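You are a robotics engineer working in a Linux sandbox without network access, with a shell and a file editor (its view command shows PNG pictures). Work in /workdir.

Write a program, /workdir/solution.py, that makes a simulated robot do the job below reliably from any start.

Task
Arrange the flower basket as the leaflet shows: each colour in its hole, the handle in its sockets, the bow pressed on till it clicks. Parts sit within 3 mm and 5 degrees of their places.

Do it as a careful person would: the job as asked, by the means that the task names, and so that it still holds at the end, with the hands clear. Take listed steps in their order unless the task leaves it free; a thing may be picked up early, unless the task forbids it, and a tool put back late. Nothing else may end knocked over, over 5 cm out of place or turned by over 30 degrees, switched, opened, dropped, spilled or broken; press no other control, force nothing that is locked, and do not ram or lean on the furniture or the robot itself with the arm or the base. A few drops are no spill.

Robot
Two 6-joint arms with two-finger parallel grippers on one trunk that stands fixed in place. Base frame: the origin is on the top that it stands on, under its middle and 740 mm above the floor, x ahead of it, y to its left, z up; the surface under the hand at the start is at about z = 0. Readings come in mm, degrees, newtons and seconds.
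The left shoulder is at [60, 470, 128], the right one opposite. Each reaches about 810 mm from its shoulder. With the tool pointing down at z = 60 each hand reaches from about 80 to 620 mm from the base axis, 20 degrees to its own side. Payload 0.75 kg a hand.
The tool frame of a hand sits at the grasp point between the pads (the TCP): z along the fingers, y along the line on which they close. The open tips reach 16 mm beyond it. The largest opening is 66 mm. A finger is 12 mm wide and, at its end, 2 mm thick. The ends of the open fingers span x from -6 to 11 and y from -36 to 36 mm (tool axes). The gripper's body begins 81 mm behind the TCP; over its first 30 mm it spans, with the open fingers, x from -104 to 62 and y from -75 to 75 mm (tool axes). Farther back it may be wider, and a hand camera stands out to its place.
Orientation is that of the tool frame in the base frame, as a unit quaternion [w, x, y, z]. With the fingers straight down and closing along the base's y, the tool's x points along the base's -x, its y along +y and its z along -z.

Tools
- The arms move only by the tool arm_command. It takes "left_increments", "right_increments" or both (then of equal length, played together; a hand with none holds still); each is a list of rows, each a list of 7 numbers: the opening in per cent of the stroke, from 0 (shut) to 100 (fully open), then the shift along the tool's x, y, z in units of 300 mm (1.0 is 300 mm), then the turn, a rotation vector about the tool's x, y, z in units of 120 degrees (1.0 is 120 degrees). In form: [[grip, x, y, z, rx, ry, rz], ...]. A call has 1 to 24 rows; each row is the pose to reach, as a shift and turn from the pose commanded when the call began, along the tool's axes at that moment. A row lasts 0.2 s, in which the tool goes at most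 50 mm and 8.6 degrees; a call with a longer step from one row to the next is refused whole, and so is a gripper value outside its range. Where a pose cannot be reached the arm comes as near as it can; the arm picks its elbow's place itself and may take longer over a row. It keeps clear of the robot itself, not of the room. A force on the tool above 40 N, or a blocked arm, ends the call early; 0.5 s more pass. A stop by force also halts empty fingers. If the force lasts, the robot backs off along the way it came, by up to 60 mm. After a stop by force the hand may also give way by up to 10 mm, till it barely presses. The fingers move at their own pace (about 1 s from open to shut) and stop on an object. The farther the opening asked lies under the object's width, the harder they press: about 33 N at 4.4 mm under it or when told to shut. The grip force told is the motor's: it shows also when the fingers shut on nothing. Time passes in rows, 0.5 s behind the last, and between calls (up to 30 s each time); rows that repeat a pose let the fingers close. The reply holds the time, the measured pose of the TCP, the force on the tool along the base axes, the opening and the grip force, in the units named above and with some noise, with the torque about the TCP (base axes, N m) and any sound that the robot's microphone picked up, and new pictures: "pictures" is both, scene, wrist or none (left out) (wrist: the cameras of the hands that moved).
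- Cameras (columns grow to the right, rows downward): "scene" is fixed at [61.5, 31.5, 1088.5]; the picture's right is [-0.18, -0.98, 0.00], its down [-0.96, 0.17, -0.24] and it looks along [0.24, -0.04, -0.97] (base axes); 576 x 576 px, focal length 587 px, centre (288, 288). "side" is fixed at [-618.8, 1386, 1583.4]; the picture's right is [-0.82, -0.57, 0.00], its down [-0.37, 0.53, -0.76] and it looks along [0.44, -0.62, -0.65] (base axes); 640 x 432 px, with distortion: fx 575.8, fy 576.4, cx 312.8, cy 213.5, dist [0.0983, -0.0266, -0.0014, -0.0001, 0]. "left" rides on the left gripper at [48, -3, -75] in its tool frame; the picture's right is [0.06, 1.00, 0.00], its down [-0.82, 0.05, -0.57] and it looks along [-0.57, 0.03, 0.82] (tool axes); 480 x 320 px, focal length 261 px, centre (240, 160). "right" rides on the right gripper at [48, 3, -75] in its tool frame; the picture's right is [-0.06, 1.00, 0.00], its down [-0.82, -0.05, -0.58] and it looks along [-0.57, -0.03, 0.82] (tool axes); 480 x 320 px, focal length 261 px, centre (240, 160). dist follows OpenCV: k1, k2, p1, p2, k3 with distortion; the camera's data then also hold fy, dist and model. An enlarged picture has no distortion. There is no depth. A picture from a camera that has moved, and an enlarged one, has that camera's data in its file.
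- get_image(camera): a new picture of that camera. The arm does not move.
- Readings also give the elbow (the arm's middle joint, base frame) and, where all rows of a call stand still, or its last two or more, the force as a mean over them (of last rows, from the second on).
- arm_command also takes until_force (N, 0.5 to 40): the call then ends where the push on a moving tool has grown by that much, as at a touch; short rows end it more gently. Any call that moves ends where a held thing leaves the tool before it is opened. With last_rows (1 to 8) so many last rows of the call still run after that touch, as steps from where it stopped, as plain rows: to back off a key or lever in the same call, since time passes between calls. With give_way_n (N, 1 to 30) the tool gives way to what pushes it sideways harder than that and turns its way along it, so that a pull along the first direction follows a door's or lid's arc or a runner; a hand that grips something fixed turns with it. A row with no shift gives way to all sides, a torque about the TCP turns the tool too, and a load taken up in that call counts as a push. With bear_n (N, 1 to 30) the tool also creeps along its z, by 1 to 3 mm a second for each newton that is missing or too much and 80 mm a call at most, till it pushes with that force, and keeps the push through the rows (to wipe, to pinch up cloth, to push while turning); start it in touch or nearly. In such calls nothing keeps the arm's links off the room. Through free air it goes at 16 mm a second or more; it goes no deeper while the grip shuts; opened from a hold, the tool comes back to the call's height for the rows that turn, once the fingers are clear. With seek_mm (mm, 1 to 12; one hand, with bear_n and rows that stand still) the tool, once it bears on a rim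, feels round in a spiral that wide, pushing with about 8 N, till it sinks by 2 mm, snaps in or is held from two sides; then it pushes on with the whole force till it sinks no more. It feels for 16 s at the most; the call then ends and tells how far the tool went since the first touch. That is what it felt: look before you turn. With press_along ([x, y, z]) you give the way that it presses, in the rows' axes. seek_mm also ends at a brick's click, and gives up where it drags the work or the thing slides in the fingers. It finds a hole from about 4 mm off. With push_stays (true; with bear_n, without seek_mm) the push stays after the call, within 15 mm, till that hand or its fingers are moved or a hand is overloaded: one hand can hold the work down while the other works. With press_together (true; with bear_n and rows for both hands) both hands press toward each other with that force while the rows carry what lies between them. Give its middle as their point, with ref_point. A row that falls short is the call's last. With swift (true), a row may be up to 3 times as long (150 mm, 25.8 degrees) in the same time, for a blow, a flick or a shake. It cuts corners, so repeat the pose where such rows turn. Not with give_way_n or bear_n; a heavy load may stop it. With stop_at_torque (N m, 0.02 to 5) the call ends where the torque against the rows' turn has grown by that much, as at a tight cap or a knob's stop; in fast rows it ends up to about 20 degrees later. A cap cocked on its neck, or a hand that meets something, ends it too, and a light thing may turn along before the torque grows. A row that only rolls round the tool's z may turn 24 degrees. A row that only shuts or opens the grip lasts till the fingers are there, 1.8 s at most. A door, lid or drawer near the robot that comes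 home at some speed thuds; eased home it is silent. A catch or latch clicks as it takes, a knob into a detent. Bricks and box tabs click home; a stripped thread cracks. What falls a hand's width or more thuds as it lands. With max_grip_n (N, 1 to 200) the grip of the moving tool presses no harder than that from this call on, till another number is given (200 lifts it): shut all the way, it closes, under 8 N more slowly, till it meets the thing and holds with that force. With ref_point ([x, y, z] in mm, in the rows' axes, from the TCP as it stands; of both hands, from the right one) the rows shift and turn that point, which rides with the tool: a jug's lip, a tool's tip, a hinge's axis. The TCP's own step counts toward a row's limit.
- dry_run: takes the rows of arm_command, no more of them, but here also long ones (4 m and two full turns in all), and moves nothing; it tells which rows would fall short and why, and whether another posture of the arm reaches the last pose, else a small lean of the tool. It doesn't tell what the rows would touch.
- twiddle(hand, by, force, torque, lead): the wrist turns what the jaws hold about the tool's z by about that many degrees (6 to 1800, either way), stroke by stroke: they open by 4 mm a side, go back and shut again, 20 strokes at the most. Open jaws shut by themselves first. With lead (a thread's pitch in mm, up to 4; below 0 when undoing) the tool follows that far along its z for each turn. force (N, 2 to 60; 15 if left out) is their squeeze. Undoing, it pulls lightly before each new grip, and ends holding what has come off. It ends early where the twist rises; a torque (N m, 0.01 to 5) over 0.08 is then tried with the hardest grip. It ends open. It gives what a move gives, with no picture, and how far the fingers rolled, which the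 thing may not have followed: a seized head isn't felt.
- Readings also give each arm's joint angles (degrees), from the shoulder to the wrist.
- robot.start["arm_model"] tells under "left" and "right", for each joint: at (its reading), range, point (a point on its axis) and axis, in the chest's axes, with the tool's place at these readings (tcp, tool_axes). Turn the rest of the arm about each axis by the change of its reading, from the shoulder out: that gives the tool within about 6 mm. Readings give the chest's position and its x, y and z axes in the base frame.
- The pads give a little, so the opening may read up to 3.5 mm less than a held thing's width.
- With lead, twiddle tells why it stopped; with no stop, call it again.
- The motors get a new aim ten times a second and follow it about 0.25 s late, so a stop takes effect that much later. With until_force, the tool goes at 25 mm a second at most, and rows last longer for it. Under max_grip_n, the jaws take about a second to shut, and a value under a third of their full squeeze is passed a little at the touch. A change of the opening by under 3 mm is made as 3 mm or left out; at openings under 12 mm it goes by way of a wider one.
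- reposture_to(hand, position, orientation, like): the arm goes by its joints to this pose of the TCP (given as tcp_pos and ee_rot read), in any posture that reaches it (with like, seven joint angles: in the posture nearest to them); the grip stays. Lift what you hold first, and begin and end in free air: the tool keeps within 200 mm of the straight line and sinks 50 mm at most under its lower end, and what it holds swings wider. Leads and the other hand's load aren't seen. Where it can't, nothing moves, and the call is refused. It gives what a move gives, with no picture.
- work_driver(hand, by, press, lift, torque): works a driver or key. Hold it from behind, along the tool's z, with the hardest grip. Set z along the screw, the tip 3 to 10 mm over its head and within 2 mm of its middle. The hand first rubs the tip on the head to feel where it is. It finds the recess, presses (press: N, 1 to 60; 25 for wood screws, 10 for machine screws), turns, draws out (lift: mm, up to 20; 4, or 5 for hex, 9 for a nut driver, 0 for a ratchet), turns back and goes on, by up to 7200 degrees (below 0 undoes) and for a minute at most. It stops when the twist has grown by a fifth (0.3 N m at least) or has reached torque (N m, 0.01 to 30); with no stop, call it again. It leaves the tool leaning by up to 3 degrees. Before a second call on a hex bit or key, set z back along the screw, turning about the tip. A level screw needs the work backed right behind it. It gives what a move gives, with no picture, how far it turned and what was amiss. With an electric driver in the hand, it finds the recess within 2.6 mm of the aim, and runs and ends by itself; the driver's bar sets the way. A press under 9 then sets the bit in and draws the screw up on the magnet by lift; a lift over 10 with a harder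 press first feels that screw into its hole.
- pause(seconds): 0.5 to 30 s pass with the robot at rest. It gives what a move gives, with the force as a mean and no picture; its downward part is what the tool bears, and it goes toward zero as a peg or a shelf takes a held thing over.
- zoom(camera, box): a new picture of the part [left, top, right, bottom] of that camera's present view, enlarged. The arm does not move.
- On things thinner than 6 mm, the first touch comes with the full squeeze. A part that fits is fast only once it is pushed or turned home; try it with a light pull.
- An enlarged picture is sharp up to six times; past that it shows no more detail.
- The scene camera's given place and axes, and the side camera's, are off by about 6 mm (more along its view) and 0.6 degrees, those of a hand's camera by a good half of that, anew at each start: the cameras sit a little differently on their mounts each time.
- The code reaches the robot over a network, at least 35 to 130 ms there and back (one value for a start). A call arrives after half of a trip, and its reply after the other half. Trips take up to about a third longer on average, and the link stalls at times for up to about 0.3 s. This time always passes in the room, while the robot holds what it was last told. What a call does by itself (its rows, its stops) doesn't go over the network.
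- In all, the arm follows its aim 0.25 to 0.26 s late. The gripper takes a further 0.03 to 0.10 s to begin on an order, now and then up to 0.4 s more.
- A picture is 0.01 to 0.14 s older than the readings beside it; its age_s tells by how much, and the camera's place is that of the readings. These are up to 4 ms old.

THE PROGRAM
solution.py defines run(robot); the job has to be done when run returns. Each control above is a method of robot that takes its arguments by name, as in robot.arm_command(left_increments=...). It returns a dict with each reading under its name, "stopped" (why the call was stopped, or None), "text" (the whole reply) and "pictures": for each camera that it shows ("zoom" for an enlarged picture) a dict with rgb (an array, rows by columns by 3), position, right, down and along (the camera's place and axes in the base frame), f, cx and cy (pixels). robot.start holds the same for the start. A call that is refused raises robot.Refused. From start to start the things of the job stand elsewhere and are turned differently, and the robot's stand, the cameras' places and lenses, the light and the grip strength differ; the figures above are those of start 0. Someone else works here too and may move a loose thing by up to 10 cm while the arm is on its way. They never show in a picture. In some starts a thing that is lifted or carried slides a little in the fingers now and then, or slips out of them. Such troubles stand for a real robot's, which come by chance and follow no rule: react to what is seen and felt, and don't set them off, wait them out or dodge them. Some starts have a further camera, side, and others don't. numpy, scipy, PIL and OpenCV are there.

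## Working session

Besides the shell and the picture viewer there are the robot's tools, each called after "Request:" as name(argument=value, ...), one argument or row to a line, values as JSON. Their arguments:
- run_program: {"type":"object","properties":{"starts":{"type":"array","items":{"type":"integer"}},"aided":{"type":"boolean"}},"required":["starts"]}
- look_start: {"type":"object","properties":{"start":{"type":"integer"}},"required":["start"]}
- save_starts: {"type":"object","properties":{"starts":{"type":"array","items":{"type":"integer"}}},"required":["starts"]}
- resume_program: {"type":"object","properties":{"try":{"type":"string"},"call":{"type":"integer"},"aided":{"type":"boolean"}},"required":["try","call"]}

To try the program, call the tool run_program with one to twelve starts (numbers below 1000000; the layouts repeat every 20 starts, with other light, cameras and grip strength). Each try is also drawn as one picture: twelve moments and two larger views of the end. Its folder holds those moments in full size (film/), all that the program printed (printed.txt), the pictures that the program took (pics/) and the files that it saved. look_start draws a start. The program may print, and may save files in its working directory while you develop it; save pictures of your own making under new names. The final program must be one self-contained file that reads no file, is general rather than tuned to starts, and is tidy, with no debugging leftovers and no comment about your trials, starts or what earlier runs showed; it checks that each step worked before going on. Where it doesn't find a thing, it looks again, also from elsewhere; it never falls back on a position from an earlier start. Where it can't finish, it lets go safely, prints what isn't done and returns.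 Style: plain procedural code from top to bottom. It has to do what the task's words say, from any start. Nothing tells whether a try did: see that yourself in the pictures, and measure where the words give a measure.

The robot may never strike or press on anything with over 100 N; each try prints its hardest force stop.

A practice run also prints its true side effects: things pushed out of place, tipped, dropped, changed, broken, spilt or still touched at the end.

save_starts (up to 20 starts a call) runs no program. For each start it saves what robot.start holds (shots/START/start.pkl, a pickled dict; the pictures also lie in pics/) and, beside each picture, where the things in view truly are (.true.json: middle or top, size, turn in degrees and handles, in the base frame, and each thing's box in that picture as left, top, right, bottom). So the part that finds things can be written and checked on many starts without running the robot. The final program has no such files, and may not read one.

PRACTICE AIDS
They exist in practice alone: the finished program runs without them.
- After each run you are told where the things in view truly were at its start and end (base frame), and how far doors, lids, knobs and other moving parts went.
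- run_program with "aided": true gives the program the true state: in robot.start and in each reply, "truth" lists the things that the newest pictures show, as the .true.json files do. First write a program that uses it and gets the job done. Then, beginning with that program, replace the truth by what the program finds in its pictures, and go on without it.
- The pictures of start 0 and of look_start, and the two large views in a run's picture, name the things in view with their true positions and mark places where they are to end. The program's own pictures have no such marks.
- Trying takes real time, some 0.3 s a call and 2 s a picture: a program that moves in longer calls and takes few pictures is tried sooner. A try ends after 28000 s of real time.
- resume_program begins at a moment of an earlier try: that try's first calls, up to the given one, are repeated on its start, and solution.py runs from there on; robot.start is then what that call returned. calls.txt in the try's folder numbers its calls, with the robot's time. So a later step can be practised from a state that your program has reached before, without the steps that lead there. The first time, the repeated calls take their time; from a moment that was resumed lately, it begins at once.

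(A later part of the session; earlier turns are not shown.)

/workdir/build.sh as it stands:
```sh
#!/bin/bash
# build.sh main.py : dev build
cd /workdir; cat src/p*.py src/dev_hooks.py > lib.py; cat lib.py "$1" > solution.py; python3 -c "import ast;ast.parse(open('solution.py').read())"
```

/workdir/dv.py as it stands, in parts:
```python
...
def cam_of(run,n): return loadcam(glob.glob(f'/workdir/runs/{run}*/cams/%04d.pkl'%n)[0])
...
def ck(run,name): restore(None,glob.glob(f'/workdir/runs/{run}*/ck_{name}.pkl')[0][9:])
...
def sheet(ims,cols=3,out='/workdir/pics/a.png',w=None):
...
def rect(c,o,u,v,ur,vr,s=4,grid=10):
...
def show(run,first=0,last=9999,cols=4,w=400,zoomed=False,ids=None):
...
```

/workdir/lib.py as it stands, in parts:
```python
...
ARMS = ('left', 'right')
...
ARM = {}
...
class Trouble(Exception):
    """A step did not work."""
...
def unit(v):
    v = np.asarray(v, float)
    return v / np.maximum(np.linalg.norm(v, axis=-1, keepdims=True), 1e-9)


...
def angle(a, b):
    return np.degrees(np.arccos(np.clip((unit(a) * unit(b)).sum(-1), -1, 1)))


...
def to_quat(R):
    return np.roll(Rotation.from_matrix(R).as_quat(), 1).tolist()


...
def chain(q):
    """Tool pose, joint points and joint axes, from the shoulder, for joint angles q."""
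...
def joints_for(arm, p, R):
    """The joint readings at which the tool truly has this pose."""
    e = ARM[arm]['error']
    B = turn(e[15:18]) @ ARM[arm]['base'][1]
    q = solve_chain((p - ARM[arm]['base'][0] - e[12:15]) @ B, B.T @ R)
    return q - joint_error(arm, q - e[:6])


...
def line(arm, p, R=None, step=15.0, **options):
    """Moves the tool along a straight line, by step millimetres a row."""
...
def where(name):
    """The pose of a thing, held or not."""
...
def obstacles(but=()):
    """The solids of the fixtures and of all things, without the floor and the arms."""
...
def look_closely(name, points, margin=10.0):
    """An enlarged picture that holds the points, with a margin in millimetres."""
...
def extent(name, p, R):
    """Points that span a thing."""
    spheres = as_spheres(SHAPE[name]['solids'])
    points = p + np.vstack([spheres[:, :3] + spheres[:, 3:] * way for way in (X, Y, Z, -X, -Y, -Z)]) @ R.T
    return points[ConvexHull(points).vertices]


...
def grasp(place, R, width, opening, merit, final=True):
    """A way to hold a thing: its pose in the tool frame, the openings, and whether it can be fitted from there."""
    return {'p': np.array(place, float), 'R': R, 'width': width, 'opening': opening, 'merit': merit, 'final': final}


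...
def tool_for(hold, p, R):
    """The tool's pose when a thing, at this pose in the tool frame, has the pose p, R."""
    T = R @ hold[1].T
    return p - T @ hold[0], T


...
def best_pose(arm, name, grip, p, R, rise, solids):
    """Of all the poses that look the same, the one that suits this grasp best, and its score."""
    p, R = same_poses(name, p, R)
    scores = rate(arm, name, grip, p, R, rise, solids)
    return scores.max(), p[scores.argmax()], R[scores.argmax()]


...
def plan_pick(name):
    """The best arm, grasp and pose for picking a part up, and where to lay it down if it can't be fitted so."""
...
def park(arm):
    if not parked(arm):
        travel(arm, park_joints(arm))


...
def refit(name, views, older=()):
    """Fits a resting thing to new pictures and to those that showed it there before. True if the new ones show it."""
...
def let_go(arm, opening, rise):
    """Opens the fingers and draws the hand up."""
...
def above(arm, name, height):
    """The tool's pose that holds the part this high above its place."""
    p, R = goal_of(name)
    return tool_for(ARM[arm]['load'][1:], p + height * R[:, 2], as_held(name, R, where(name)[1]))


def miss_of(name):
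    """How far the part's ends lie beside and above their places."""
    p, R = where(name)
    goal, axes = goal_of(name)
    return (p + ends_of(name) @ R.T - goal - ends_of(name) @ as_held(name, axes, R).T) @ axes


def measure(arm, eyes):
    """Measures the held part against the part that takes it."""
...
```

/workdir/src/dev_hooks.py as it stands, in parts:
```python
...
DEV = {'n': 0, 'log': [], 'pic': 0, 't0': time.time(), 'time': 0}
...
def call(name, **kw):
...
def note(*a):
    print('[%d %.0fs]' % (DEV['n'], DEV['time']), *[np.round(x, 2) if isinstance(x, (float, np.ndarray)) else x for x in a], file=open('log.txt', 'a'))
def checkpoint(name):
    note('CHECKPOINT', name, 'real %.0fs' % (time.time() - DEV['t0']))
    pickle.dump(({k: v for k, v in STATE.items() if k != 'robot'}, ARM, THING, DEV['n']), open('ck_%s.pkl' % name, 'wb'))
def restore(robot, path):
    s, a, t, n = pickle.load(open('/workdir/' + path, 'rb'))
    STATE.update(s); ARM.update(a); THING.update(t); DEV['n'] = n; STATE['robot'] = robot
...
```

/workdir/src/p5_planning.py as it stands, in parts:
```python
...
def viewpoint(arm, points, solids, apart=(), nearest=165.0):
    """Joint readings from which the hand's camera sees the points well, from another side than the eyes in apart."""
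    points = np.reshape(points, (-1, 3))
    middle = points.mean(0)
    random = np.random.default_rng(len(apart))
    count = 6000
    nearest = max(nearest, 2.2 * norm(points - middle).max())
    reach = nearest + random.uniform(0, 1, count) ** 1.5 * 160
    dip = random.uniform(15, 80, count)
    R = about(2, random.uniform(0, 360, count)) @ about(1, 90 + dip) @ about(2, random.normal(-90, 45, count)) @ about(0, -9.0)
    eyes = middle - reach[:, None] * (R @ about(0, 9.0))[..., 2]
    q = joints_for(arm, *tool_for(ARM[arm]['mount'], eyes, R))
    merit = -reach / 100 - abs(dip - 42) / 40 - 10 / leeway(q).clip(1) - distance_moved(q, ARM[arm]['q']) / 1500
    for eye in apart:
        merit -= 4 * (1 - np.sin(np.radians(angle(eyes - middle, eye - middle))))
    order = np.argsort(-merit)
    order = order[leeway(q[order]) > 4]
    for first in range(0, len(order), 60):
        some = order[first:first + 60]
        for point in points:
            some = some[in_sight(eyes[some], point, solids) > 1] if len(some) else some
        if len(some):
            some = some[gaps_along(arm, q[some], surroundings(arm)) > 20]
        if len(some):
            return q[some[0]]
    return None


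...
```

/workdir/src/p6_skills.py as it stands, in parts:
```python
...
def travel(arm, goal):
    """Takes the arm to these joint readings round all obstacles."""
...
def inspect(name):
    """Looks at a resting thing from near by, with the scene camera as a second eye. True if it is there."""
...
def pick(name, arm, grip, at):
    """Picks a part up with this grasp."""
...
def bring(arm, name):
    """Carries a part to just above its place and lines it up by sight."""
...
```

View /workdir/pics/a.png

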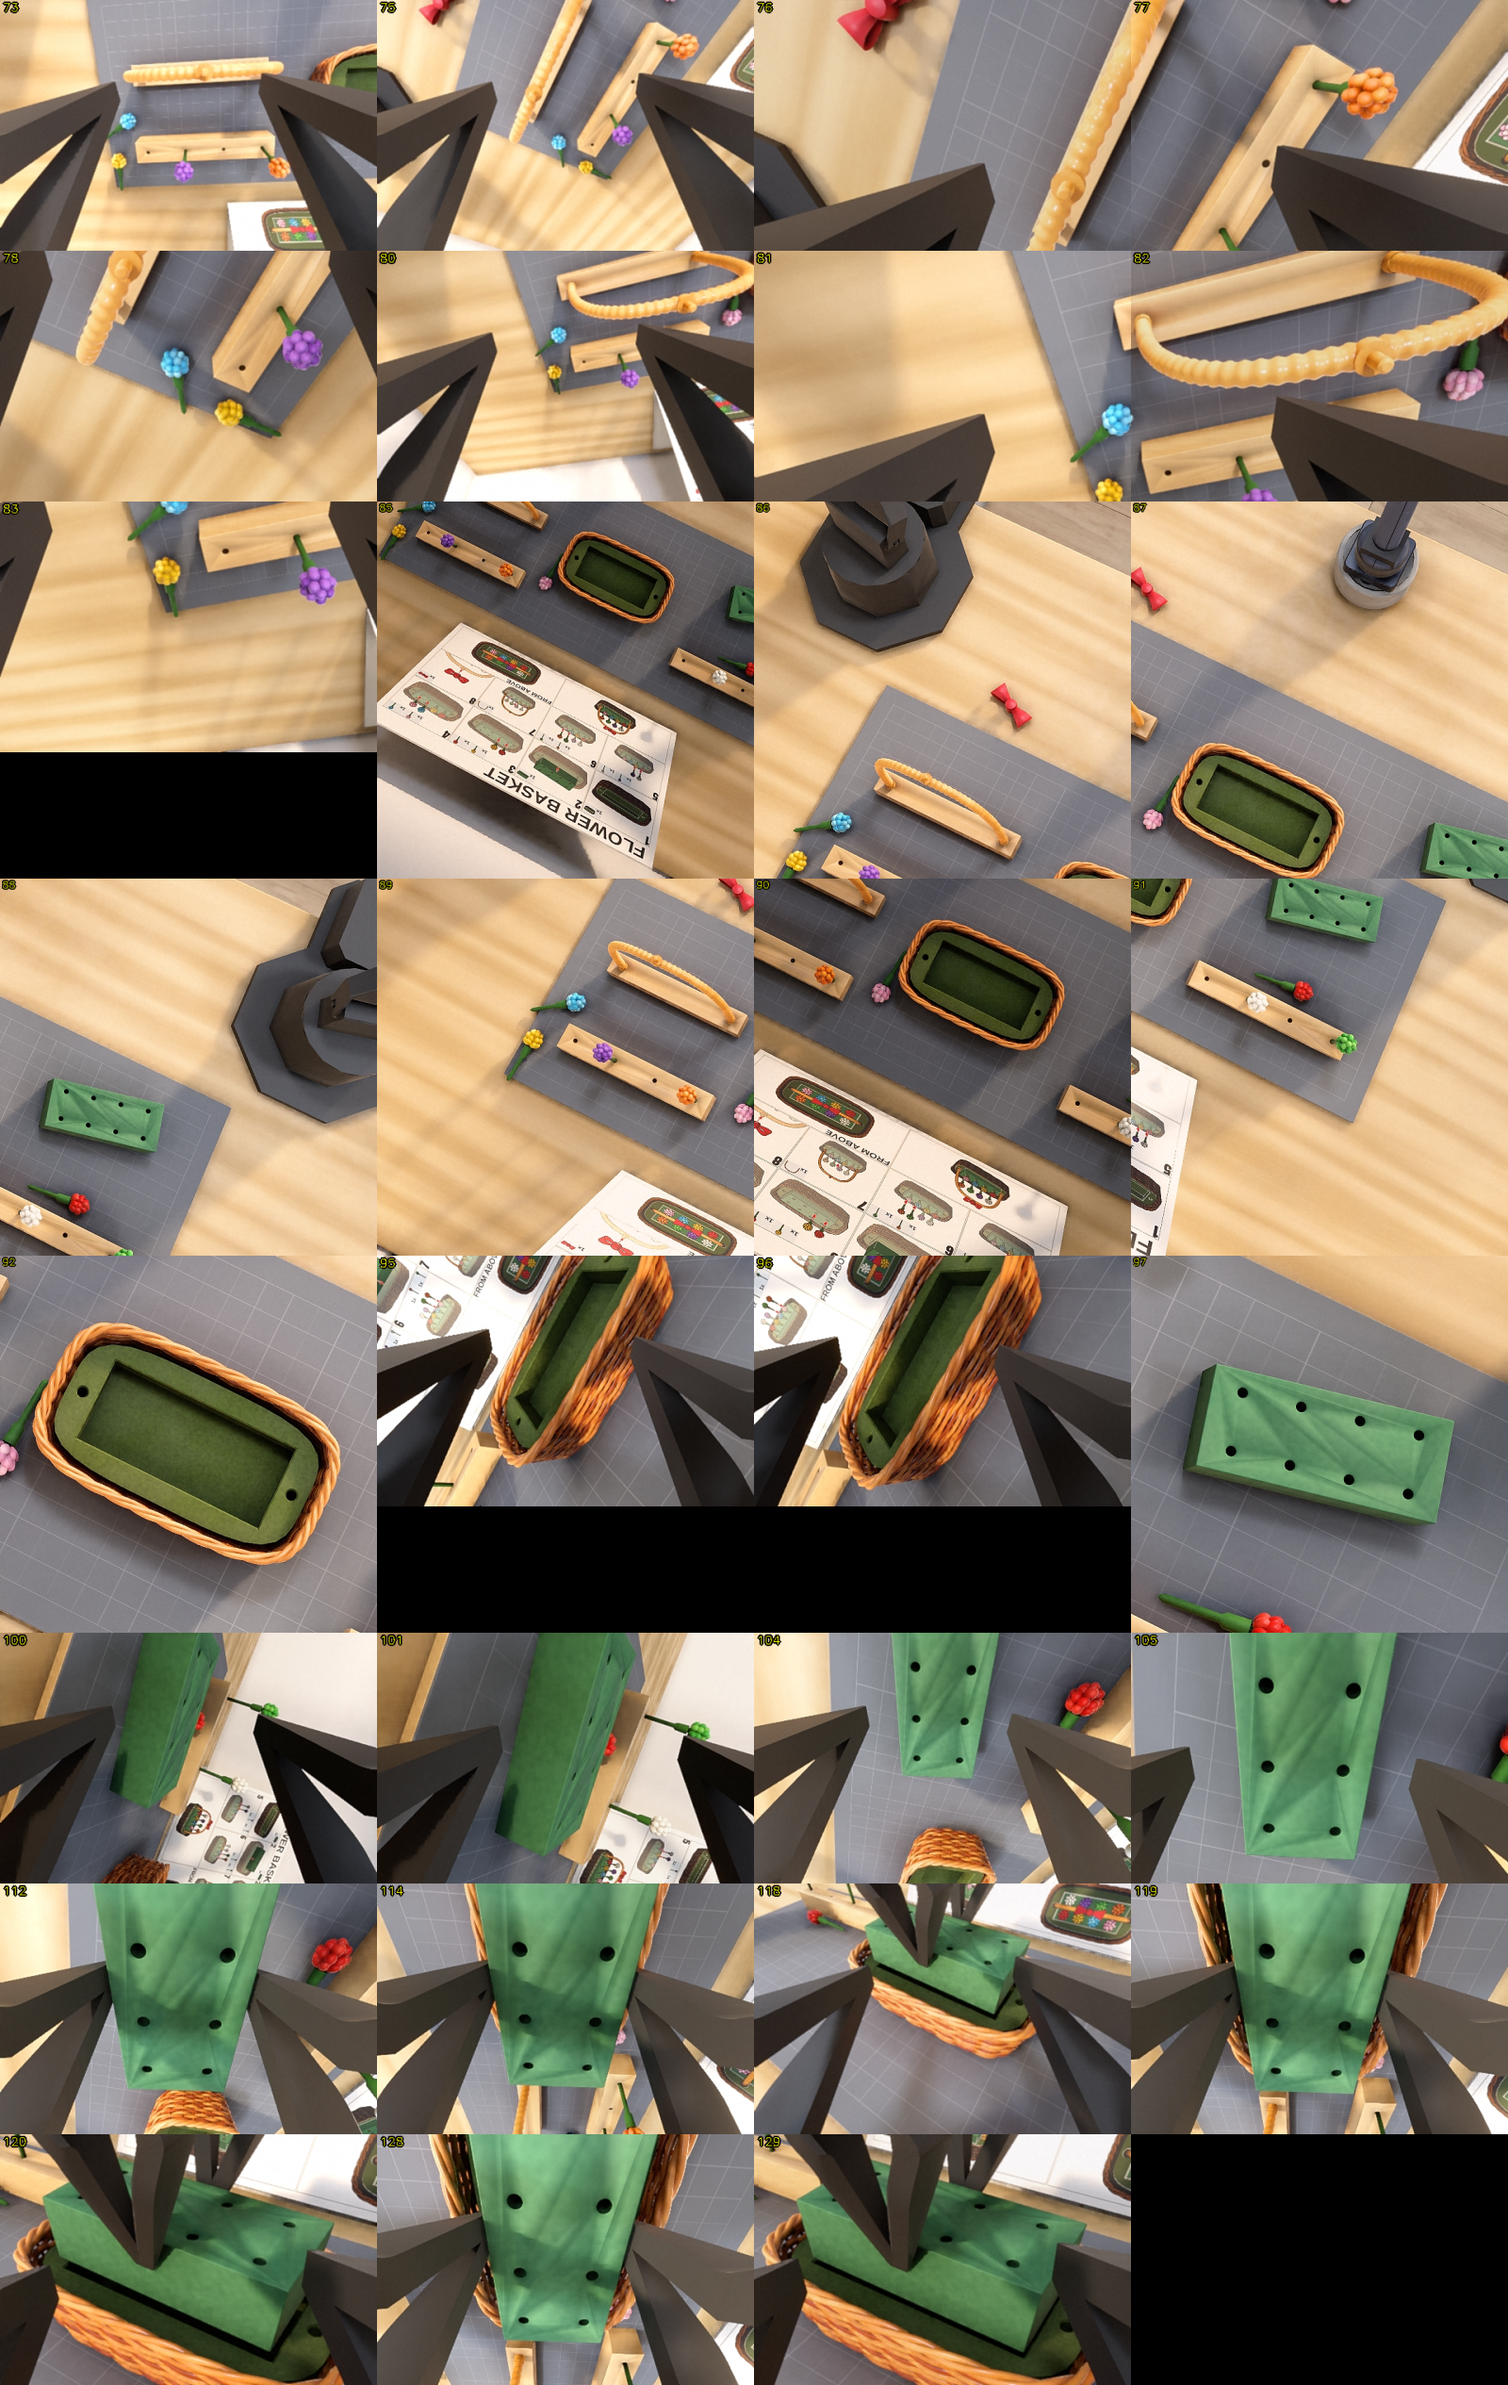

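```bash
cd /workdir && python3 - <<'EOF'
s=open('src/p5_planning.py').read()
s=s.replace("merit -= 4 * (1 - np.sin(np.radians(angle(eyes - middle, eye - middle))))","merit -= 6 * (0.7 - np.sin(np.radians(angle(eyes - middle, eye - middle)))).clip(0)")
s=s.replace("abs(dip - 42) / 40","abs(dip - 45) / 25")
open('src/p5_planning.py','w').write(s)
EOF
cat > e6.py <<'EOF'
def run(robot):
    restore(robot,'runs/013_start7/ck_brought.pkl')
    arm,name='left','block'
    for h in (14,8,3,0,-3,-6):
        line(arm,*above(arm,name,h),2.0)
        note(h,miss_of(name).ravel(),ARM[arm]['force'],ARM[arm]['sound'])
    measure(arm,['left','right'])
    line(arm,*above(arm,name,0),2.0)
    let_go(arm,66,40)
    note(refit('block',[look_closely(a,extent('block',*where('block')),12) for a in ARMS]))
    note(miss_of('block').ravel())
    for a in ARMS: park(a)
    checkpoint('block')
EOF
./build.sh e6.py
```

```text
(no output)
```

Request:
resume_program(
  try="013_start7",
  call=129,
)

```text
start 7: the program ran to its end; ended at 196 s after 16 calls; force stops 0; side effects: none; picture: runs/014_start7/film.png
truly, at the start (base frame, mm): stem block middle [277.0, 265.0, 24.0], turned 103.0 degrees; red bud bunch middle [383.0, 261.0, 14.0], turned -174.0 degrees; yellow bud bunch middle [464.0, -381.0, 14.0], turned -94.0 degrees; blue bud bunch middle [389.0, -375.0, 13.0], turned -150.0 degrees; pink bud bunch middle [382.0, -101.0, 16.0], turned -96.0 degrees; white bud bunch middle [421.0, 225.0, 61.0], turned -90.0 degrees; purple bud bunch middle [421.0, -270.0, 61.0], turned -90.0 degrees; green bud bunch middle [419.0, 334.0, 61.0], turned -90.0 degrees; orange bud bunch middle [421.0, -160.0, 61.0], turned -90.0 degrees; basket handle middle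 [310.0, -245.0, 97.0], turned -90.0 degrees; ribbon bow middle [151.0, -243.0, 8.0], turned -116.0 degrees; cane flower basket middle [345.0, 5.0, 32.0], turned -90.0 degrees; grey parts board middle [345.0, 5.0, 19.0], turned -90.0 degrees
truly, at the end (base frame, mm): stem block middle [345.0, 5.0, 46.0], turned 90.0 degrees; red bud bunch middle [383.0, 261.0, 14.0], turned -174.0 degrees; yellow bud bunch middle [464.0, -381.0, 14.0], turned -94.0 degrees; blue bud bunch middle [389.0, -375.0, 13.0], turned -150.0 degrees; pink bud bunch middle [382.0, -101.0, 16.0], turned -96.0 degrees; white bud bunch middle [421.0, 225.0, 61.0], turned -90.0 degrees; purple bud bunch middle [421.0, -270.0, 61.0], turned -90.0 degrees; green bud bunch middle [419.0, 334.0, 61.0], turned -90.0 degrees; orange bud bunch middle [421.0, -160.0, 61.0], turned -90.0 degrees; basket handle middle [310.0, -245.0, 97.0], turned -90.0 degrees; ribbon bow middle [151.0, -243.0, 8.0], turned -116.0 degrees
```

```bash
cd /workdir && cat > lg <<'EOF'
#!/bin/bash
# lg RUN [pattern]
cat runs/$1*/log.txt | grep -v 'survey\|text: taken' | grep -E "${2:-.}" | cut -c1-${3:-230}
EOF
chmod +x lg; ./lg 014
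```

```text
[130 170s] 14 [-0.47  0.22 12.57 -0.84  0.22 11.84] [ 4.9 -7.1 -0.4] 
[131 172s] 8 [-0.32 -0.33  8.95 -0.46 -0.33  8.8 ] [ 3.1 -6.  -0.9] 
[132 174s] 3 [-0.12 -0.19  0.56  0.1  -0.19  0.98] [ 2.6 -4.9  0.6] 
[133 174s] 0 [-0.15  0.19  0.74 -0.28  0.19  0.94] [-1.8  3.2 -0.4] 
[134 176s] -3 [-0.03 -0.02  0.16 -0.16 -0.02  0.5 ] [ 0.3 -1.   8.6] 
[135 178s] -6 [-0.22 -0.25 -0.24 -0.43 -0.24  0.44] [-0.5 -1.  12.6] 
[137 178s] anchor shifts [0. 0. 0.] [0.1  0.06 0.11]
[137 178s] load block score 0.66 shares [0.99 0.97] in hand [ 1.94 -0.2   0.36] change [-0.23  0.1  -0.03] [ 0.09  0.31 -0.04] sd [0.25 0.23 0.28 0.17 0.24 0.11]
[137 178s] miss [[-0.22 -0.28  0.16]
 [-0.34 -0.28  0.11]]
[142 182s] refit block score 0.8 0.77 shares [1.   0.96] p [ 0.4  -0.43 63.34] z [-0. -0.  1.] moved [ 0.09 -0.05  0.25] 0.47 sd [0.24 0.23 0.22 0.13 0.21 0.1 ]
[142 182s] True
[142 182s] [ 0.1  -0.4   0.29  0.13 -0.4  -0.1 ]
[145 196s] CHECKPOINT block real 148s
```

```bash
cd /workdir && cat >> src/p6_skills.py <<'EOF'
def lay_down(arm, name, rest):
    """Sets a held part down on the board."""
    load = ARM[arm]['load']
    grip = grasp(load[1], load[2], ARM[arm]['width'], ARM[arm]['width'] + 10, 0)
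    score, p, R = best_pose(arm, name, grip, rest[0] + 2 * Z, rest[1], 25.0, obstacles(but=[name]))
    note('lay', score, p)
    if score == -np.inf:
        raise Trouble('the ' + name + ' cannot be laid down as it is held')
    P, T = tool_for(load[1:], p, R)
    travel(arm, joints_for(arm, P + 25 * Z, T))
    line(arm, P + 4 * Z, T, 6.0)
    line(arm, P - 1 * Z, T, 2.0)
    note('laid at', where(name)[0] - p, ARM[arm]['force'])
    let_go(arm, grip['opening'], 28)


def fetch(name):
    """Picks a part up so that it can be fitted. Returns the arm."""
    for attempt in range(4):
        inspect(name)
        score, arm, grip, at, rest = plan_pick(name)[0]
        note('plan', name, score, arm, grip['p'], grip['R'][:, 2], rest and rest[0])
        pick(name, arm, grip, at)
        if rest is None:
            return arm
        lay_down(arm, name, rest)


EOF
cat > e7.py <<'EOF'
def run(robot):
    restore(robot,'runs/014_start7/ck_block.pkl')
    for name in ('red','yellow'):
        arm=fetch(name)
        eyes=bring(arm,name)
        checkpoint(name+'_over')
        for h in (22,14,8):
            line(arm,*above(arm,name,h),2.0)
            note(h,miss_of(name).ravel(),ARM[arm]['force'],ARM[arm]['sound'])
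        measure(arm,eyes)
        let_go(arm,30,40)
        note(refit(name,[look_closely(a,extent(name,*where(name)),12) for a in eyes]))
        note(miss_of(name).ravel())
        for a in ARMS: park(a)
        checkpoint(name)
EOF
./build.sh e7.py; tail -3 runs/014_start7/calls.txt | cut -c1-100
```

```text
143 187.2 s arm_command
144 192.8 s arm_command
145 195.7 s arm_command
```

Request:
resume_program(
  try="014_start7",
  call=145,
)

```text
start 7: the program crashed; ended at 341 s after 115 calls; force stops 0; side effects: posy yellow is still touched; picture: runs/015_start7/film.png
truly, at the start (base frame, mm): stem block middle [277.0, 265.0, 24.0], turned 103.0 degrees; red bud bunch middle [383.0, 261.0, 14.0], turned -174.0 degrees; yellow bud bunch middle [464.0, -381.0, 14.0], turned -94.0 degrees; blue bud bunch middle [389.0, -375.0, 13.0], turned -150.0 degrees; pink bud bunch middle [382.0, -101.0, 16.0], turned -96.0 degrees; white bud bunch middle [421.0, 225.0, 61.0], turned -90.0 degrees; purple bud bunch middle [421.0, -270.0, 61.0], turned -90.0 degrees; green bud bunch middle [419.0, 334.0, 61.0], turned -90.0 degrees; orange bud bunch middle [421.0, -160.0, 61.0], turned -90.0 degrees; basket handle middle [310.0, -245.0, 97.0], turned -90.0 degrees; ribbon bow middle [151.0, -243.0, 8.0], turned -116.0 degrees; cane flower basket middle [345.0, 5.0, 32.0], turned -90.0 degrees; grey parts board middle [345.0, 5.0, 19.0], turned -90.0 degrees
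truly, at the end (base frame, mm): stem block middle [345.0, 6.0, 46.0], turned 90.0 degrees; red bud bunch middle [360.0, -42.0, 73.0], turned 32.0 degrees; yellow bud bunch middle [464.0, -381.0, 39.0], turned -92.0 degrees; blue bud bunch middle [389.0, -375.0, 13.0], turned -150.0 degrees; pink bud bunch middle [382.0, -101.0, 16.0], turned -96.0 degrees; white bud bunch middle [421.0, 225.0, 61.0], turned -90.0 degrees; purple bud bunch middle [421.0, -270.0, 61.0], turned -90.0 degrees; green bud bunch middle [419.0, 334.0, 61.0], turned -90.0 degrees; orange bud bunch middle [421.0, -160.0, 61.0], turned -90.0 degrees; basket handle middle [310.0, -245.0, 97.0], turned -90.0 degrees; ribbon bow middle [151.0, -243.0, 8.0], turned -116.0 degrees; grey parts board middle [345.0, 5.0, 19.0], turned -90.0 degrees; cane flower basket middle [345.0, 5.0, 32.0], turned -90.0 degrees; basket leaflet middle [630.0, 5.0, 133.0], turned -90.0 degrees
Traceback (most recent call last):
  File "solution.py", line 1785, in run
    arm=fetch(name)
  File "solution.py", line 1738, in fetch
    lay_down(arm, name, rest)
    ~~~~~~~~^^^^^^^^^^^^^^^^^
  File "solution.py", line 1722, in lay_down
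    travel(arm, joints_for(arm, P + 25 * Z, T))
    ~~~~~~^^^^^^^^^^^^^^^^^^^^^^^^^^^^^^^^^^^^^
  File "solution.py", line 1500, in travel
    raise Trouble('the ' + arm + ' arm found no free way')
<run_path>.Trouble: the right arm found no free way
```

```bash
cd /workdir && ./lg 015 . 200; tail -5 runs/015*/printed.txt
```

```text
[149 199s] refit red score 0.85 0.76 shares [0.76 0.74] p [ 35.38 279.81  18.47] z [-0.08  0.98  0.19] moved [ 0.55 -0.41  1.41] 3.04 sd [0.33 0.3  0.55 0.54 3.51 0.74]
[149 199s] plan red -17.04 left [-17.68  -0.     8.85] [-0.98 -0.   -0.17] [-45. 180.  17.]
[153 208s] refit red score 0.84 0.62 shares [0.67 0.95 0.78] p [ 35.73 279.67  18.07] z [-0.1   0.98  0.17] moved [ 0.35 -0.13 -0.4 ] 1.48 sd [0.24 0.26 0.47 0.53 3.51 0.64]
[155 210s] settle 1.18
[157 212s] settle 0.98
[158 214s] settle 0.92 [ 0.61  0.63 -0.3 ]
[159 216s] width 6.3
[162 218s] load red score 0.48 shares [0.64] in hand [-16.48  -1.15   6.79] change [-1.18 -0.62 -0.91] [-0.21  0.04  1.22] sd [0.65 1.94 2.41 7.84 4.92 1.69]
[162 218s] lay -1.02 [-45. 180.  19.]
[167 234s] laid at [-0.93  0.56 -0.14] [-1.7  1.1  4.5]
[173 241s] refit red score 0.5 0.74 shares [0.9  0.94] p [-50.47 185.6   17.43] z [-0.96 -0.27  0.09] moved [-4.54  5.04 -1.43] 14.6 sd [0.29 0.39 0.65 3.43 1.16 0.51]
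[173 241s] plan red -5.52 left [2.5 0.  8. ] [-0.71 -0.   -0.71] None
[177 247s] refit red score 0.64 0.76 shares [0.94 0.86 0.94] p [-50.57 186.09  17.15] z [-0.96 -0.26  0.09] moved [-0.1   0.49 -0.28] 0.75 sd [0.25 0.28 0.6  3.44 1.1  0.46]
[177 247s] settle 1.35
[181 252s] settle 0.93
[182 253s] settle 0.67 [ 0.02 -0.58 -0.33]
[183 255s] width 19.6
[186 258s] load red score 0.67 shares [0.83] in hand [ 3.9  -1.49  7.99] change [ 0.54 -0.34  0.26] [ 0.37 -0.   -0.37] sd [0.84 0.45 2.92 5.22 7.79 0.66]
[186 258s] bring red -1.63
[193 269s] anchor shifts [0. 0. 0.] [0.13 0.12 0.11]
[193 269s] load red score 0.8 shares [0.88 0.86] in hand [ 4.17 -0.78  7.46] change [ 0.27  0.71 -0.52] [ 1.08  2.03 -1.11] sd [0.31 0.93 0.38 0.82 0.37 4.97]
[193 269s] miss [[ 0.15 -2.65 39.41]]
[201 275s] line up 1.03
[203 275s] anchor shifts [0. 0. 0.] [ 0.09 -0.26 -0.24]
[203 275s] load red score 0.8 shares [0.8  0.71] in hand [4.09 0.02 7.28] change [-0.08  0.8  -0.19] [ 0.55 -0.57 -0.59] sd [0.31 0.9  0.39 0.81 0.35 4.98]
[203 275s] miss [[ 1.    1.1  31.57]]
[211 282s] line up 0.4
[213 282s] anchor shifts [0. 0. 0.] [ 0.11 -0.36 -0.32]
[213 282s] load red score 0.8 shares [0.76 0.78] in hand [3.75 0.   8.01] change [-0.34 -0.02  0.73] [ 0.23  2.09 -0.19] sd [0.31 0.87 0.38 0.75 0.44 4.97]
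[213 282s] miss [[ 0.39 -1.45 31.28]]
[221 289s] line up 0.42
[223 289s] anchor shifts [0. 0. 0.] [ 0.14 -0.28 -0.25]
[223 289s] load red score 0.81 shares [0.74 0.82] in hand [3.92 0.8  8.02] change [0.17 0.8  0.01] [ 0.29 -0.64 -0.35] sd [0.28 0.91 0.4  0.72 0.34 4.98]
[223 289s] miss [[-0.2   0.98 31.56]]
[231 296s] line up 0.48
[233 296s] anchor shifts [0. 0. 0.] [ 0.12 -0.27 -0.24]
[233 296s] load red score 0.79 shares [0.74 0.89] in hand [3.78 0.74 8.2 ] change [-0.14 -0.06  0.18] [-0.28 -0.16  0.3 ] sd [0.28 0.88 0.39 0.69 0.35 4.98]
[233 296s] miss [[-0.47  0.08 30.32]]
[233 296s] CHECKPOINT red_over real 140s
[234 298s] 22 [-1.64 -0.46 25.65] [ 3.4 -4.4  0.1] 
[235 300s] 14 [-0.89  0.18 14.98] [-0.9  0.8  1.3] 
[236 302s] 8 [ 1.64 -1.02  5.67] [-3.   3.  -0.3] 
[238 302s] anchor shifts [ 1.35 -0.32  0.14] [ 0.81 -0.85 -0.56]
[238 302s] load red score 0.74 shares [0.75 0.81] in hand [3.38 1.15 8.9 ] change [-0.4   0.41  0.7 ] [-0.96  1.03  1.12] sd [0.35 0.77 0.4  3.6  0.66 4.98]
[238 302s] miss [[-0.38 -0.88  5.55]]
[242 306s] refit red score 0.68 0.67 shares [1.   0.91] p [ 13.61 -46.82  97.38] z [-0.03  0.07  1.  ] moved [-1.56  1.75 -4.81] 4.93 sd [0.32 0.58 0.43 3.58 0.67 3.57]
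[242 306s] True
[242 306s] [1.22 2.67 0.88]
[244 315s] CHECKPOINT red real 171s
[249 322s] refit yellow score 0.71 0.76 shares [0.95 0.98] p [  94.38 -383.62   17.65] z [-0.98  0.11  0.16] moved [-1.08  0.43  0.48] 4.01 sd [0.27 0.3  0.44 3.51 0.53 0.62]
[249 322s] plan yellow -10.89 right [2.5 0.  8. ] [ 1. -0. -0.] [-115. -130.   17.]
[254 333s] refit yellow score 0.75 0.76 shares [1.   0.86 1.  ] p [  94.96 -384.13   17.81] z [-0.98  0.11  0.17] moved [ 0.58 -0.5   0.16] 0.5 sd [0.24 0.23 0.41 3.51 0.5  0.63]
[254 333s] settle 1.38
[255 335s] settle 0.88
[256 337s] settle 0.54 [ 0.37 -0.34  0.21]
[257 338s] width 19.2
[260 341s] load yellow score 0.71 shares [0.71] in hand [1.62 1.06 7.16] change [-0.62  0.54 -0.16] [-0.01  0.82 -1.06] sd [1.02 0.41 2.81 4.88 1.6  0.97]
[260 341s] lay -1.05 [-115. -130.   19.]
    travel(arm, joints_for(arm, P + 25 * Z, T))
    ~~~~~~^^^^^^^^^^^^^^^^^^^^^^^^^^^^^^^^^^^^^
  File "solution.py", line 1500, in travel
    raise Trouble('the ' + arm + ' arm found no free way')
<run_path>.Trouble: the right arm found no free way
```

```bash
cd /workdir && wc -l src/*; python3 -c "
from dv import *
show('015',ids=[192,193,202,203,212,213,222,223,232,233,237,238],cols=4,w=400)"
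```

```text
   41 src/dev_hooks.py
  181 src/p0_base.py
  153 src/p1_motion.py
  218 src/p2_shapes.py
  422 src/p3_camera.py
  276 src/p4_seeing.py
  234 src/p5_planning.py
  256 src/p6_skills.py
 1781 total
```

View /workdir/pics/a.png

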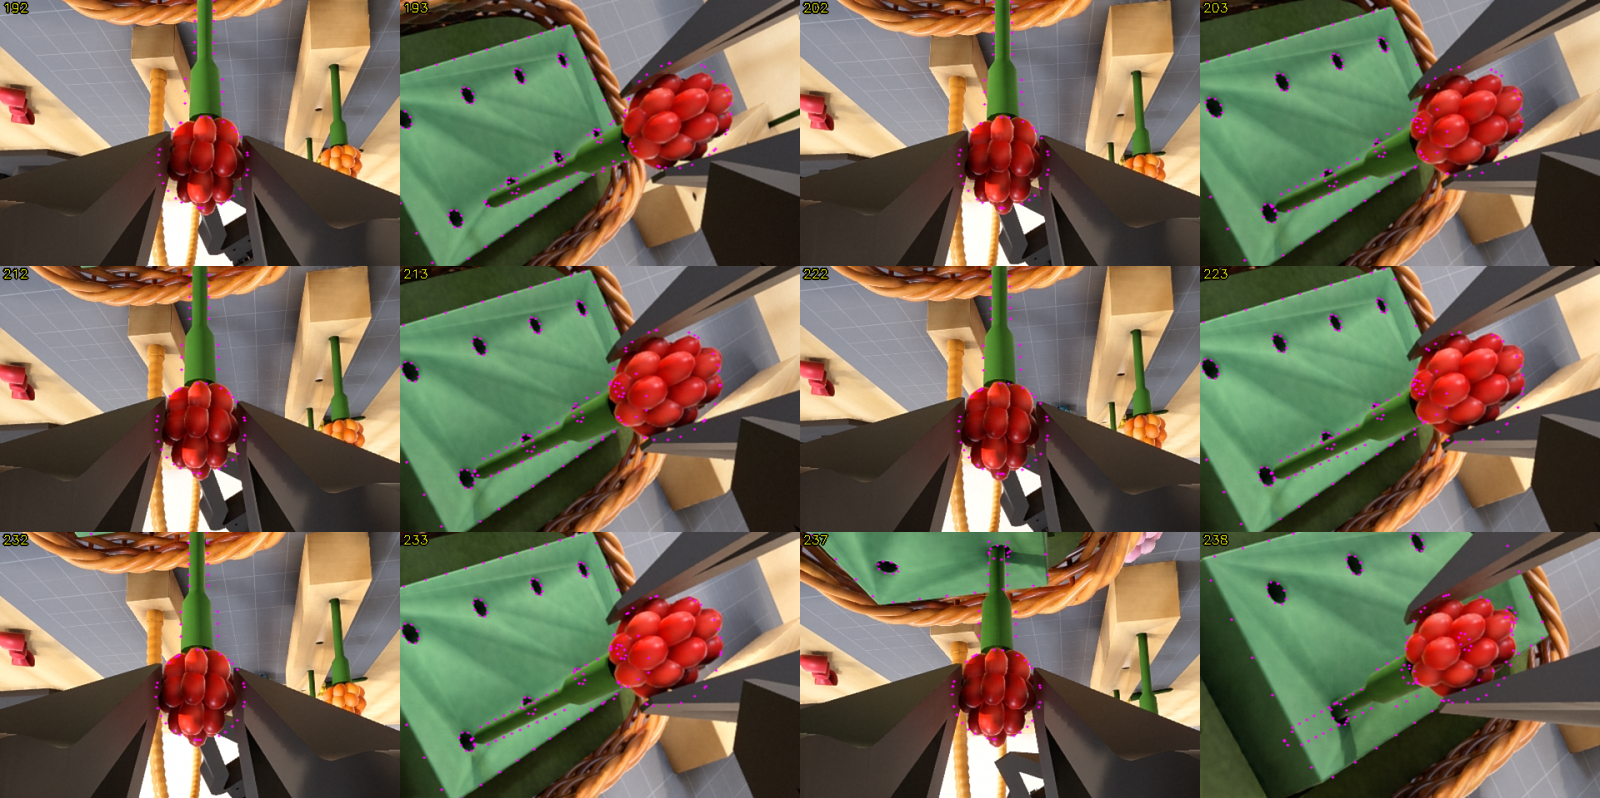

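```bash
cd /workdir && cat > t15.py <<'EOF'
from dv import *
ck('015','red_over'); ims=[]
for n in (186,192,202,212,222,232):
    c=cam_of('015',n); tp,T=c['tool']; print(n,round(c['f']),c['c'].round(1),c['width'])
    ims.append(rect(c,tp+T@[4,0,8],T[:,1],-unit(T@[.71,0,.71]),(-20,20),(-50,15),6,5))
sheet(ims,6)
EOF
python3 t15.py
```

```text
186 416 [251.5 254.6] 18.9
192 426 [253.4 260.7] 18.9
202 424 [250.1 259.8] 18.9
212 424 [246.8 259.4] 18.9
222 426 [246.  260.7] 18.9
232 426 [242.8 260.7] 18.9
```

View /workdir/pics/a.png

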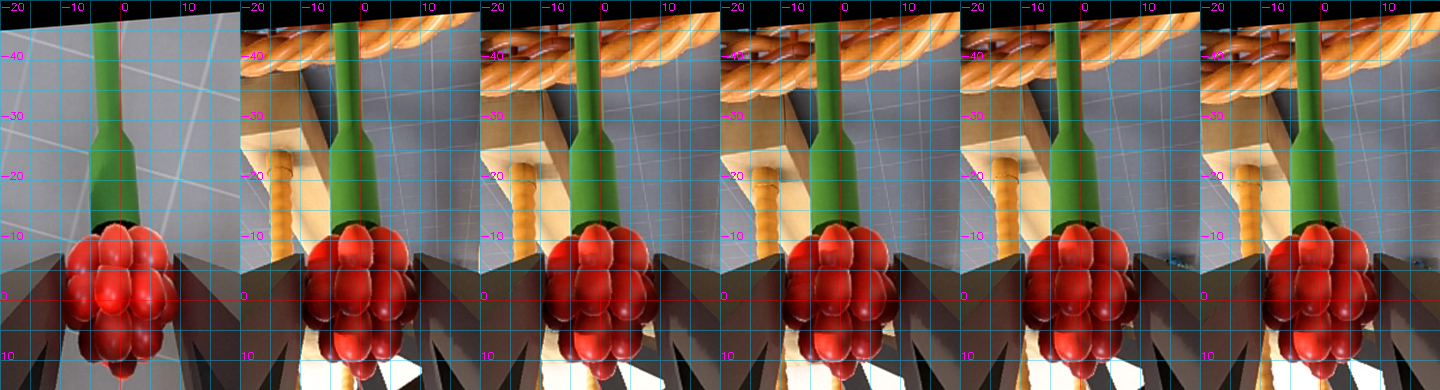

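```bash
cd /workdir && cat >> src/dev_hooks.py <<'EOF'
_send = send
def send(arm, aims, **o):
    a0, q0 = ARM[arm]['aim'].copy(), ARM[arm]['q'].copy()
    r = _send(arm, aims, **o)
    with open('moves.pkl', 'ab') as f: pickle.dump(dict(arm=arm, n=DEV['n'], a0=a0, q0=q0, aims=np.array(aims), q=ARM[arm]['q'].copy(), force=ARM[arm]['force'], tag=DEV.get('tag', '')), f)
    return r
EOF
cat > e8.py <<'EOF'
def run(robot):
    restore(robot,'runs/015_start7/ck_red_over.pkl')
    arm,name='left','red'
    rng=np.random.default_rng(0)
    line(arm,*above(arm,name,46),4.0)
    DEV['tag']='hold'
    for k in range(4): send(arm,[ARM[arm]['aim']])
    for j in range(6):
        DEV['tag']='j%d'%j
        for d in [.2]*6+[-.2]*12+[.2]*6:
            send(arm,[ARM[arm]['aim']+d*np.eye(6)[j]])
    DEV['tag']='rand'
    a=ARM[arm]['aim'].copy()
    for k in range(60):
        send(arm,[a+rng.normal(0,.45,6)]*(1+k%2))
EOF
./build.sh e8.py
```

```text
(no output)
```

Request:
resume_program(
  try="015_start7",
  call=233,
)

```text
start 7: the program ran to its end; ended at 469 s after 209 calls; force stops 0; side effects: posy red is still touched; picture: runs/016_start7/film.png
truly, at the start (base frame, mm): stem block middle [277.0, 265.0, 24.0], turned 103.0 degrees; red bud bunch middle [383.0, 261.0, 14.0], turned -174.0 degrees; yellow bud bunch middle [464.0, -381.0, 14.0], turned -94.0 degrees; blue bud bunch middle [389.0, -375.0, 13.0], turned -150.0 degrees; pink bud bunch middle [382.0, -101.0, 16.0], turned -96.0 degrees; white bud bunch middle [421.0, 225.0, 61.0], turned -90.0 degrees; purple bud bunch middle [421.0, -270.0, 61.0], turned -90.0 degrees; green bud bunch middle [419.0, 334.0, 61.0], turned -90.0 degrees; orange bud bunch middle [421.0,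 -160.0, 61.0], turned -90.0 degrees; basket handle middle [310.0, -245.0, 97.0], turned -90.0 degrees; ribbon bow middle [151.0, -243.0, 8.0], turned -116.0 degrees; cane flower basket middle [345.0, 5.0, 32.0], turned -90.0 degrees; grey parts board middle [345.0, 5.0, 19.0], turned -90.0 degrees
truly, at the end (base frame, mm): stem block middle [345.0, 5.0, 46.0], turned 90.0 degrees; red bud bunch middle [367.0, -38.0, 127.0], turned 32.0 degrees; yellow bud bunch middle [464.0, -381.0, 14.0], turned -94.0 degrees; blue bud bunch middle [389.0, -375.0, 13.0], turned -150.0 degrees; pink bud bunch middle [382.0, -101.0, 16.0], turned -96.0 degrees; white bud bunch middle [421.0, 225.0, 61.0], turned -90.0 degrees; purple bud bunch middle [421.0, -270.0, 61.0], turned -90.0 degrees; green bud bunch middle [419.0, 334.0, 61.0], turned -90.0 degrees; orange bud bunch middle [421.0, -160.0, 61.0], turned -90.0 degrees; basket handle middle [310.0, -245.0, 97.0], turned -90.0 degrees; ribbon bow middle [151.0, -243.0, 8.0], turned -116.0 degrees; cane flower basket middle [345.0, 5.0, 32.0], turned -90.0 degrees; grey parts board middle [345.0, 5.0, 19.0], turned -90.0 degrees; basket leaflet middle [630.0, 5.0, 133.0], turned -90.0 degrees
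```

```bash
cd /workdir && cat >> dv.py <<'EOF'
def moves(run):
    out=[]
    with open(glob.glob(f'/workdir/runs/{run}*/moves.pkl')[0],'rb') as f:
        while True:
            try: out.append(pickle.load(f))
            except EOFError: return out
EOF
cat > t16.py <<'EOF'
from dv import *
M=moves('016'); print(M[0]['q'])
for m in M:
    if m['tag']=='hold': print('hold',m['q']-m['q0'])
for j in range(6):
    ms=[m for m in M if m['tag']=='j%d'%j]
    print(j,'lag',' '.join('%.2f'%(m['aims'][-1]-m['q'])[j] for m in ms))
    print('   others moved rms',np.sqrt(np.mean([(m['q']-m['q0'])**2 for m in ms],0)))
ms=[m for m in M if m['tag']=='rand']
W=np.zeros((600,1500,3),np.uint8)+255
for j in range(6):
    for k,m in enumerate(ms):
        x=(m['aims'][-1]-m['q0'])[j]-np.mean([(n['aims'][-1]-n['q'])[j] for n in ms]); y=(m['q']-m['q0'])[j]
        cv2.circle(W,(int(j%3*500+250+x*120),int(j//3*300+150-y*100)),3,(255*(k%2),0,200),-1)
    cv2.line(W,(j%3*500,j//3*300+150),(j%3*500+490,j//3*300+150),(0,0,0)); 
    for t in (-1,0,1): cv2.line(W,(j%3*500+250+120*t,j//3*300+10),(j%3*500+250+120*t,j//3*300+290),(150,150,150))
sheet([W],1)
EOF
python3 t16.py
```

```text
[-48.65  30.19  73.66 -43.54  54.2   77.48]
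hold [-0.   -0.06  0.08  0.02 -0.04 -0.  ]
hold [-0.01 -0.06  0.07  0.03 -0.07 -0.01]
hold [ 0.01 -0.01  0.   -0.01  0.02  0.  ]
hold [ 0.   -0.01 -0.01 -0.    0.01 -0.  ]
0 lag 0.31 0.32 0.41 0.37 0.45 0.49 0.27 0.06 -0.16 -0.35 -0.31 -0.32 -0.31 -0.48 -0.37 -0.31 -0.45 -0.40 -0.19 0.02 0.19 0.38 0.31 0.07
   others moved rms [0.18 0.03 0.08 0.16 0.18 0.13]
1 lag -1.26 -1.05 -0.85 -0.66 -0.52 -0.53 -0.74 -0.95 -1.14 -1.36 -1.55 -1.74 -1.92 -2.11 -1.87 -2.05 -1.90 -1.94 -1.72 -1.50 -1.31 -1.11 -0.89 -0.69
   others moved rms [0.01 0.13 0.03 0.13 0.2  0.1 ]
2 lag -0.43 -0.27 -0.53 -0.39 -0.56 -0.34 -0.54 -0.74 -0.97 -1.17 -1.35 -1.17 -1.15 -0.91 -0.93 -0.84 -1.03 -1.10 -0.85 -0.66 -0.68 -0.50 -0.34 -0.35
   others moved rms [0.01 0.02 0.2  0.12 0.21 0.13]
3 lag -0.25 -0.08 0.13 -0.18 0.02 0.23 0.03 -0.16 -0.36 -0.56 -0.37 -0.58 -0.47 -0.19 -0.42 -0.55 -0.46 -0.66 -0.46 -0.25 -0.15 -0.01 0.03 0.03
   others moved rms [0.01 0.01 0.06 0.22 0.15 0.07]
4 lag -0.04 0.22 -0.38 0.02 0.21 -0.47 -0.03 -0.24 -0.54 -0.26 -0.16 -0.46 -0.15 -0.35 -0.17 -0.41 -0.15 -0.34 -0.08 0.14 -0.52 -0.16 -0.15 -0.02
   others moved rms [0.01 0.01 0.03 0.17 0.39 0.07]
5 lag 0.23 0.43 -0.05 0.17 0.37 0.29 0.05 -0.15 -0.35 -0.57 -0.14 -0.34 -0.54 -0.73 -0.93 -0.07 -0.33 -0.37 -0.15 0.05 0.25 -0.15 -0.02 0.18
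   others moved rms [0.01 0.01 0.02 0.08 0.12 0.32]
```

View /workdir/pics/a.png

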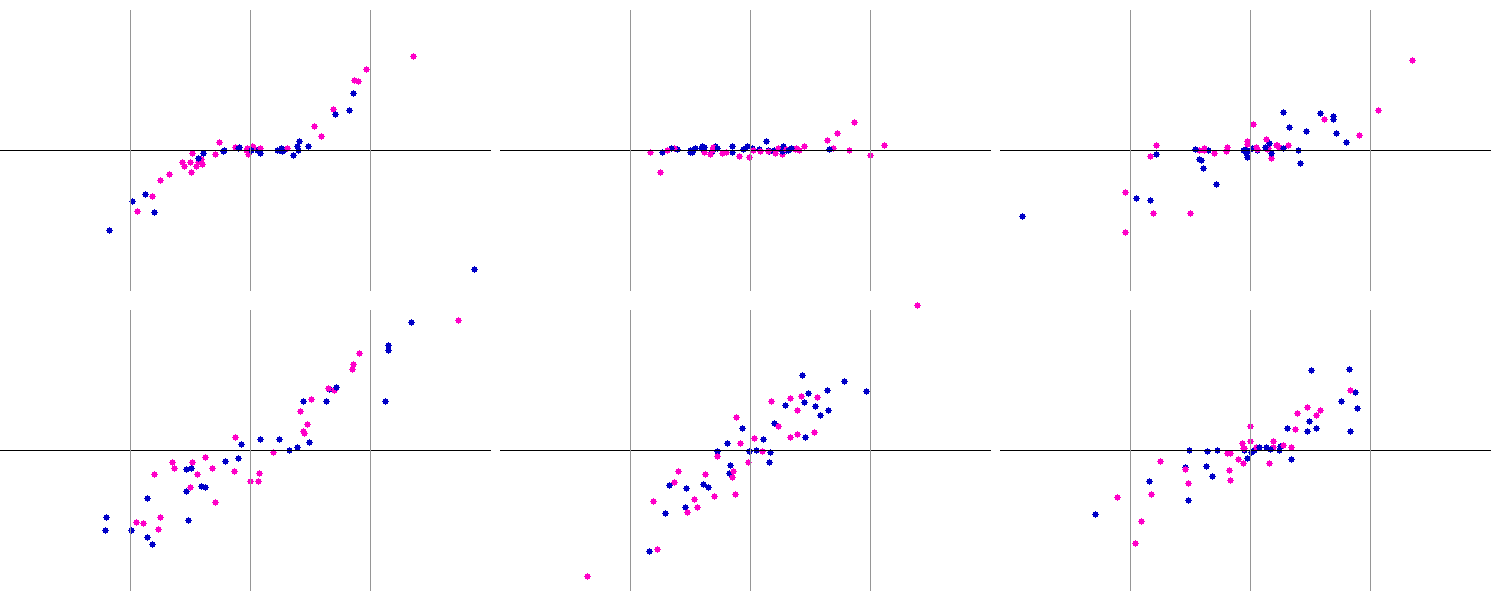

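```bash
cd /workdir && cat > e8.py <<'EOF'
def run(robot):
    restore(robot,'runs/015_start7/ck_red_over.pkl')
    arm,name='left','red'
    line(arm,*above(arm,name,46),4.0)
    a=ARM[arm]['aim'].copy(); E=np.eye(6)
    def rec(t):
        r=DEV['last']; q=ARM[arm]['q']; p,R,P,A=chain(q)
        tau=(np.cross(A,(p-P)/1000)@np.array(r[arm+'_force']))+A@np.array(r[arm+'_wrist_torque'])
        note(t,q-a,'tau',tau)
    for k in range(3): send(arm,[a]); rec('hold')
    for k in range(5): send(arm,[a+.002*(k%2-.5)*E[0]]); rec('tiny')
    for k in range(5): send(arm,[a+.05*(k%2-.5)*E[0]]); rec('small')
    for k in range(6): send(arm,[a+.3*(k%2-.5)*E[0]]); rec('mid')
    for k in range(6): send(arm,[a+3*E[5],a]); rec('wiggle')
    for k in range(5): send(arm,[a+2*E[4],a,a,a]); rec('wiggle4')
    for k in range(8):
        p,R=chain(a+.2*(k+1)*E[4])[:2]
        call('reposture_to',hand=arm,position=(p+ARM[arm]['shoulder']).tolist(),orientation=to_quat(R)); rec('repost')
EOF
./build.sh e8.py
```

```text
(no output)
```

Request:
resume_program(
  try="015_start7",
  call=233,
)

```text
start 7: the program ran to its end; ended at 332 s after 39 calls; force stops 0; side effects: posy red is still touched; picture: runs/017_start7/film.png
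truly, at the start (base frame, mm): stem block middle [277.0, 265.0, 24.0], turned 103.0 degrees; red bud bunch middle [383.0, 261.0, 14.0], turned -174.0 degrees; yellow bud bunch middle [464.0, -381.0, 14.0], turned -94.0 degrees; blue bud bunch middle [389.0, -375.0, 13.0], turned -150.0 degrees; pink bud bunch middle [382.0, -101.0, 16.0], turned -96.0 degrees; white bud bunch middle [421.0, 225.0, 61.0], turned -90.0 degrees; purple bud bunch middle [421.0, -270.0, 61.0], turned -90.0 degrees; green bud bunch middle [419.0, 334.0, 61.0], turned -90.0 degrees; orange bud bunch middle [421.0, -160.0, 61.0], turned -90.0 degrees; basket handle middle [310.0, -245.0, 97.0], turned -90.0 degrees; ribbon bow middle [151.0, -243.0, 8.0], turned -116.0 degrees; cane flower basket middle [345.0, 5.0, 32.0], turned -90.0 degrees; grey parts board middle [345.0, 5.0, 19.0], turned -90.0 degrees
truly, at the end (base frame, mm): stem block middle [345.0, 5.0, 46.0], turned 90.0 degrees; red bud bunch middle [357.0, -39.0, 122.0], turned 31.0 degrees; yellow bud bunch middle [464.0, -381.0, 14.0], turned -94.0 degrees; blue bud bunch middle [389.0, -375.0, 13.0], turned -150.0 degrees; pink bud bunch middle [382.0, -101.0, 16.0], turned -96.0 degrees; white bud bunch middle [421.0, 225.0, 61.0], turned -90.0 degrees; purple bud bunch middle [421.0, -270.0, 61.0], turned -90.0 degrees; green bud bunch middle [419.0, 334.0, 61.0], turned -90.0 degrees; orange bud bunch middle [421.0, -160.0, 61.0], turned -90.0 degrees; basket handle middle [310.0, -245.0, 97.0], turned -90.0 degrees; ribbon bow middle [151.0, -243.0, 8.0], turned -116.0 degrees; cane flower basket middle [345.0, 5.0, 32.0], turned -90.0 degrees; grey parts board middle [345.0, 5.0, 19.0], turned -90.0 degrees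; basket leaflet middle [630.0, 5.0, 133.0], turned -90.0 degrees
```

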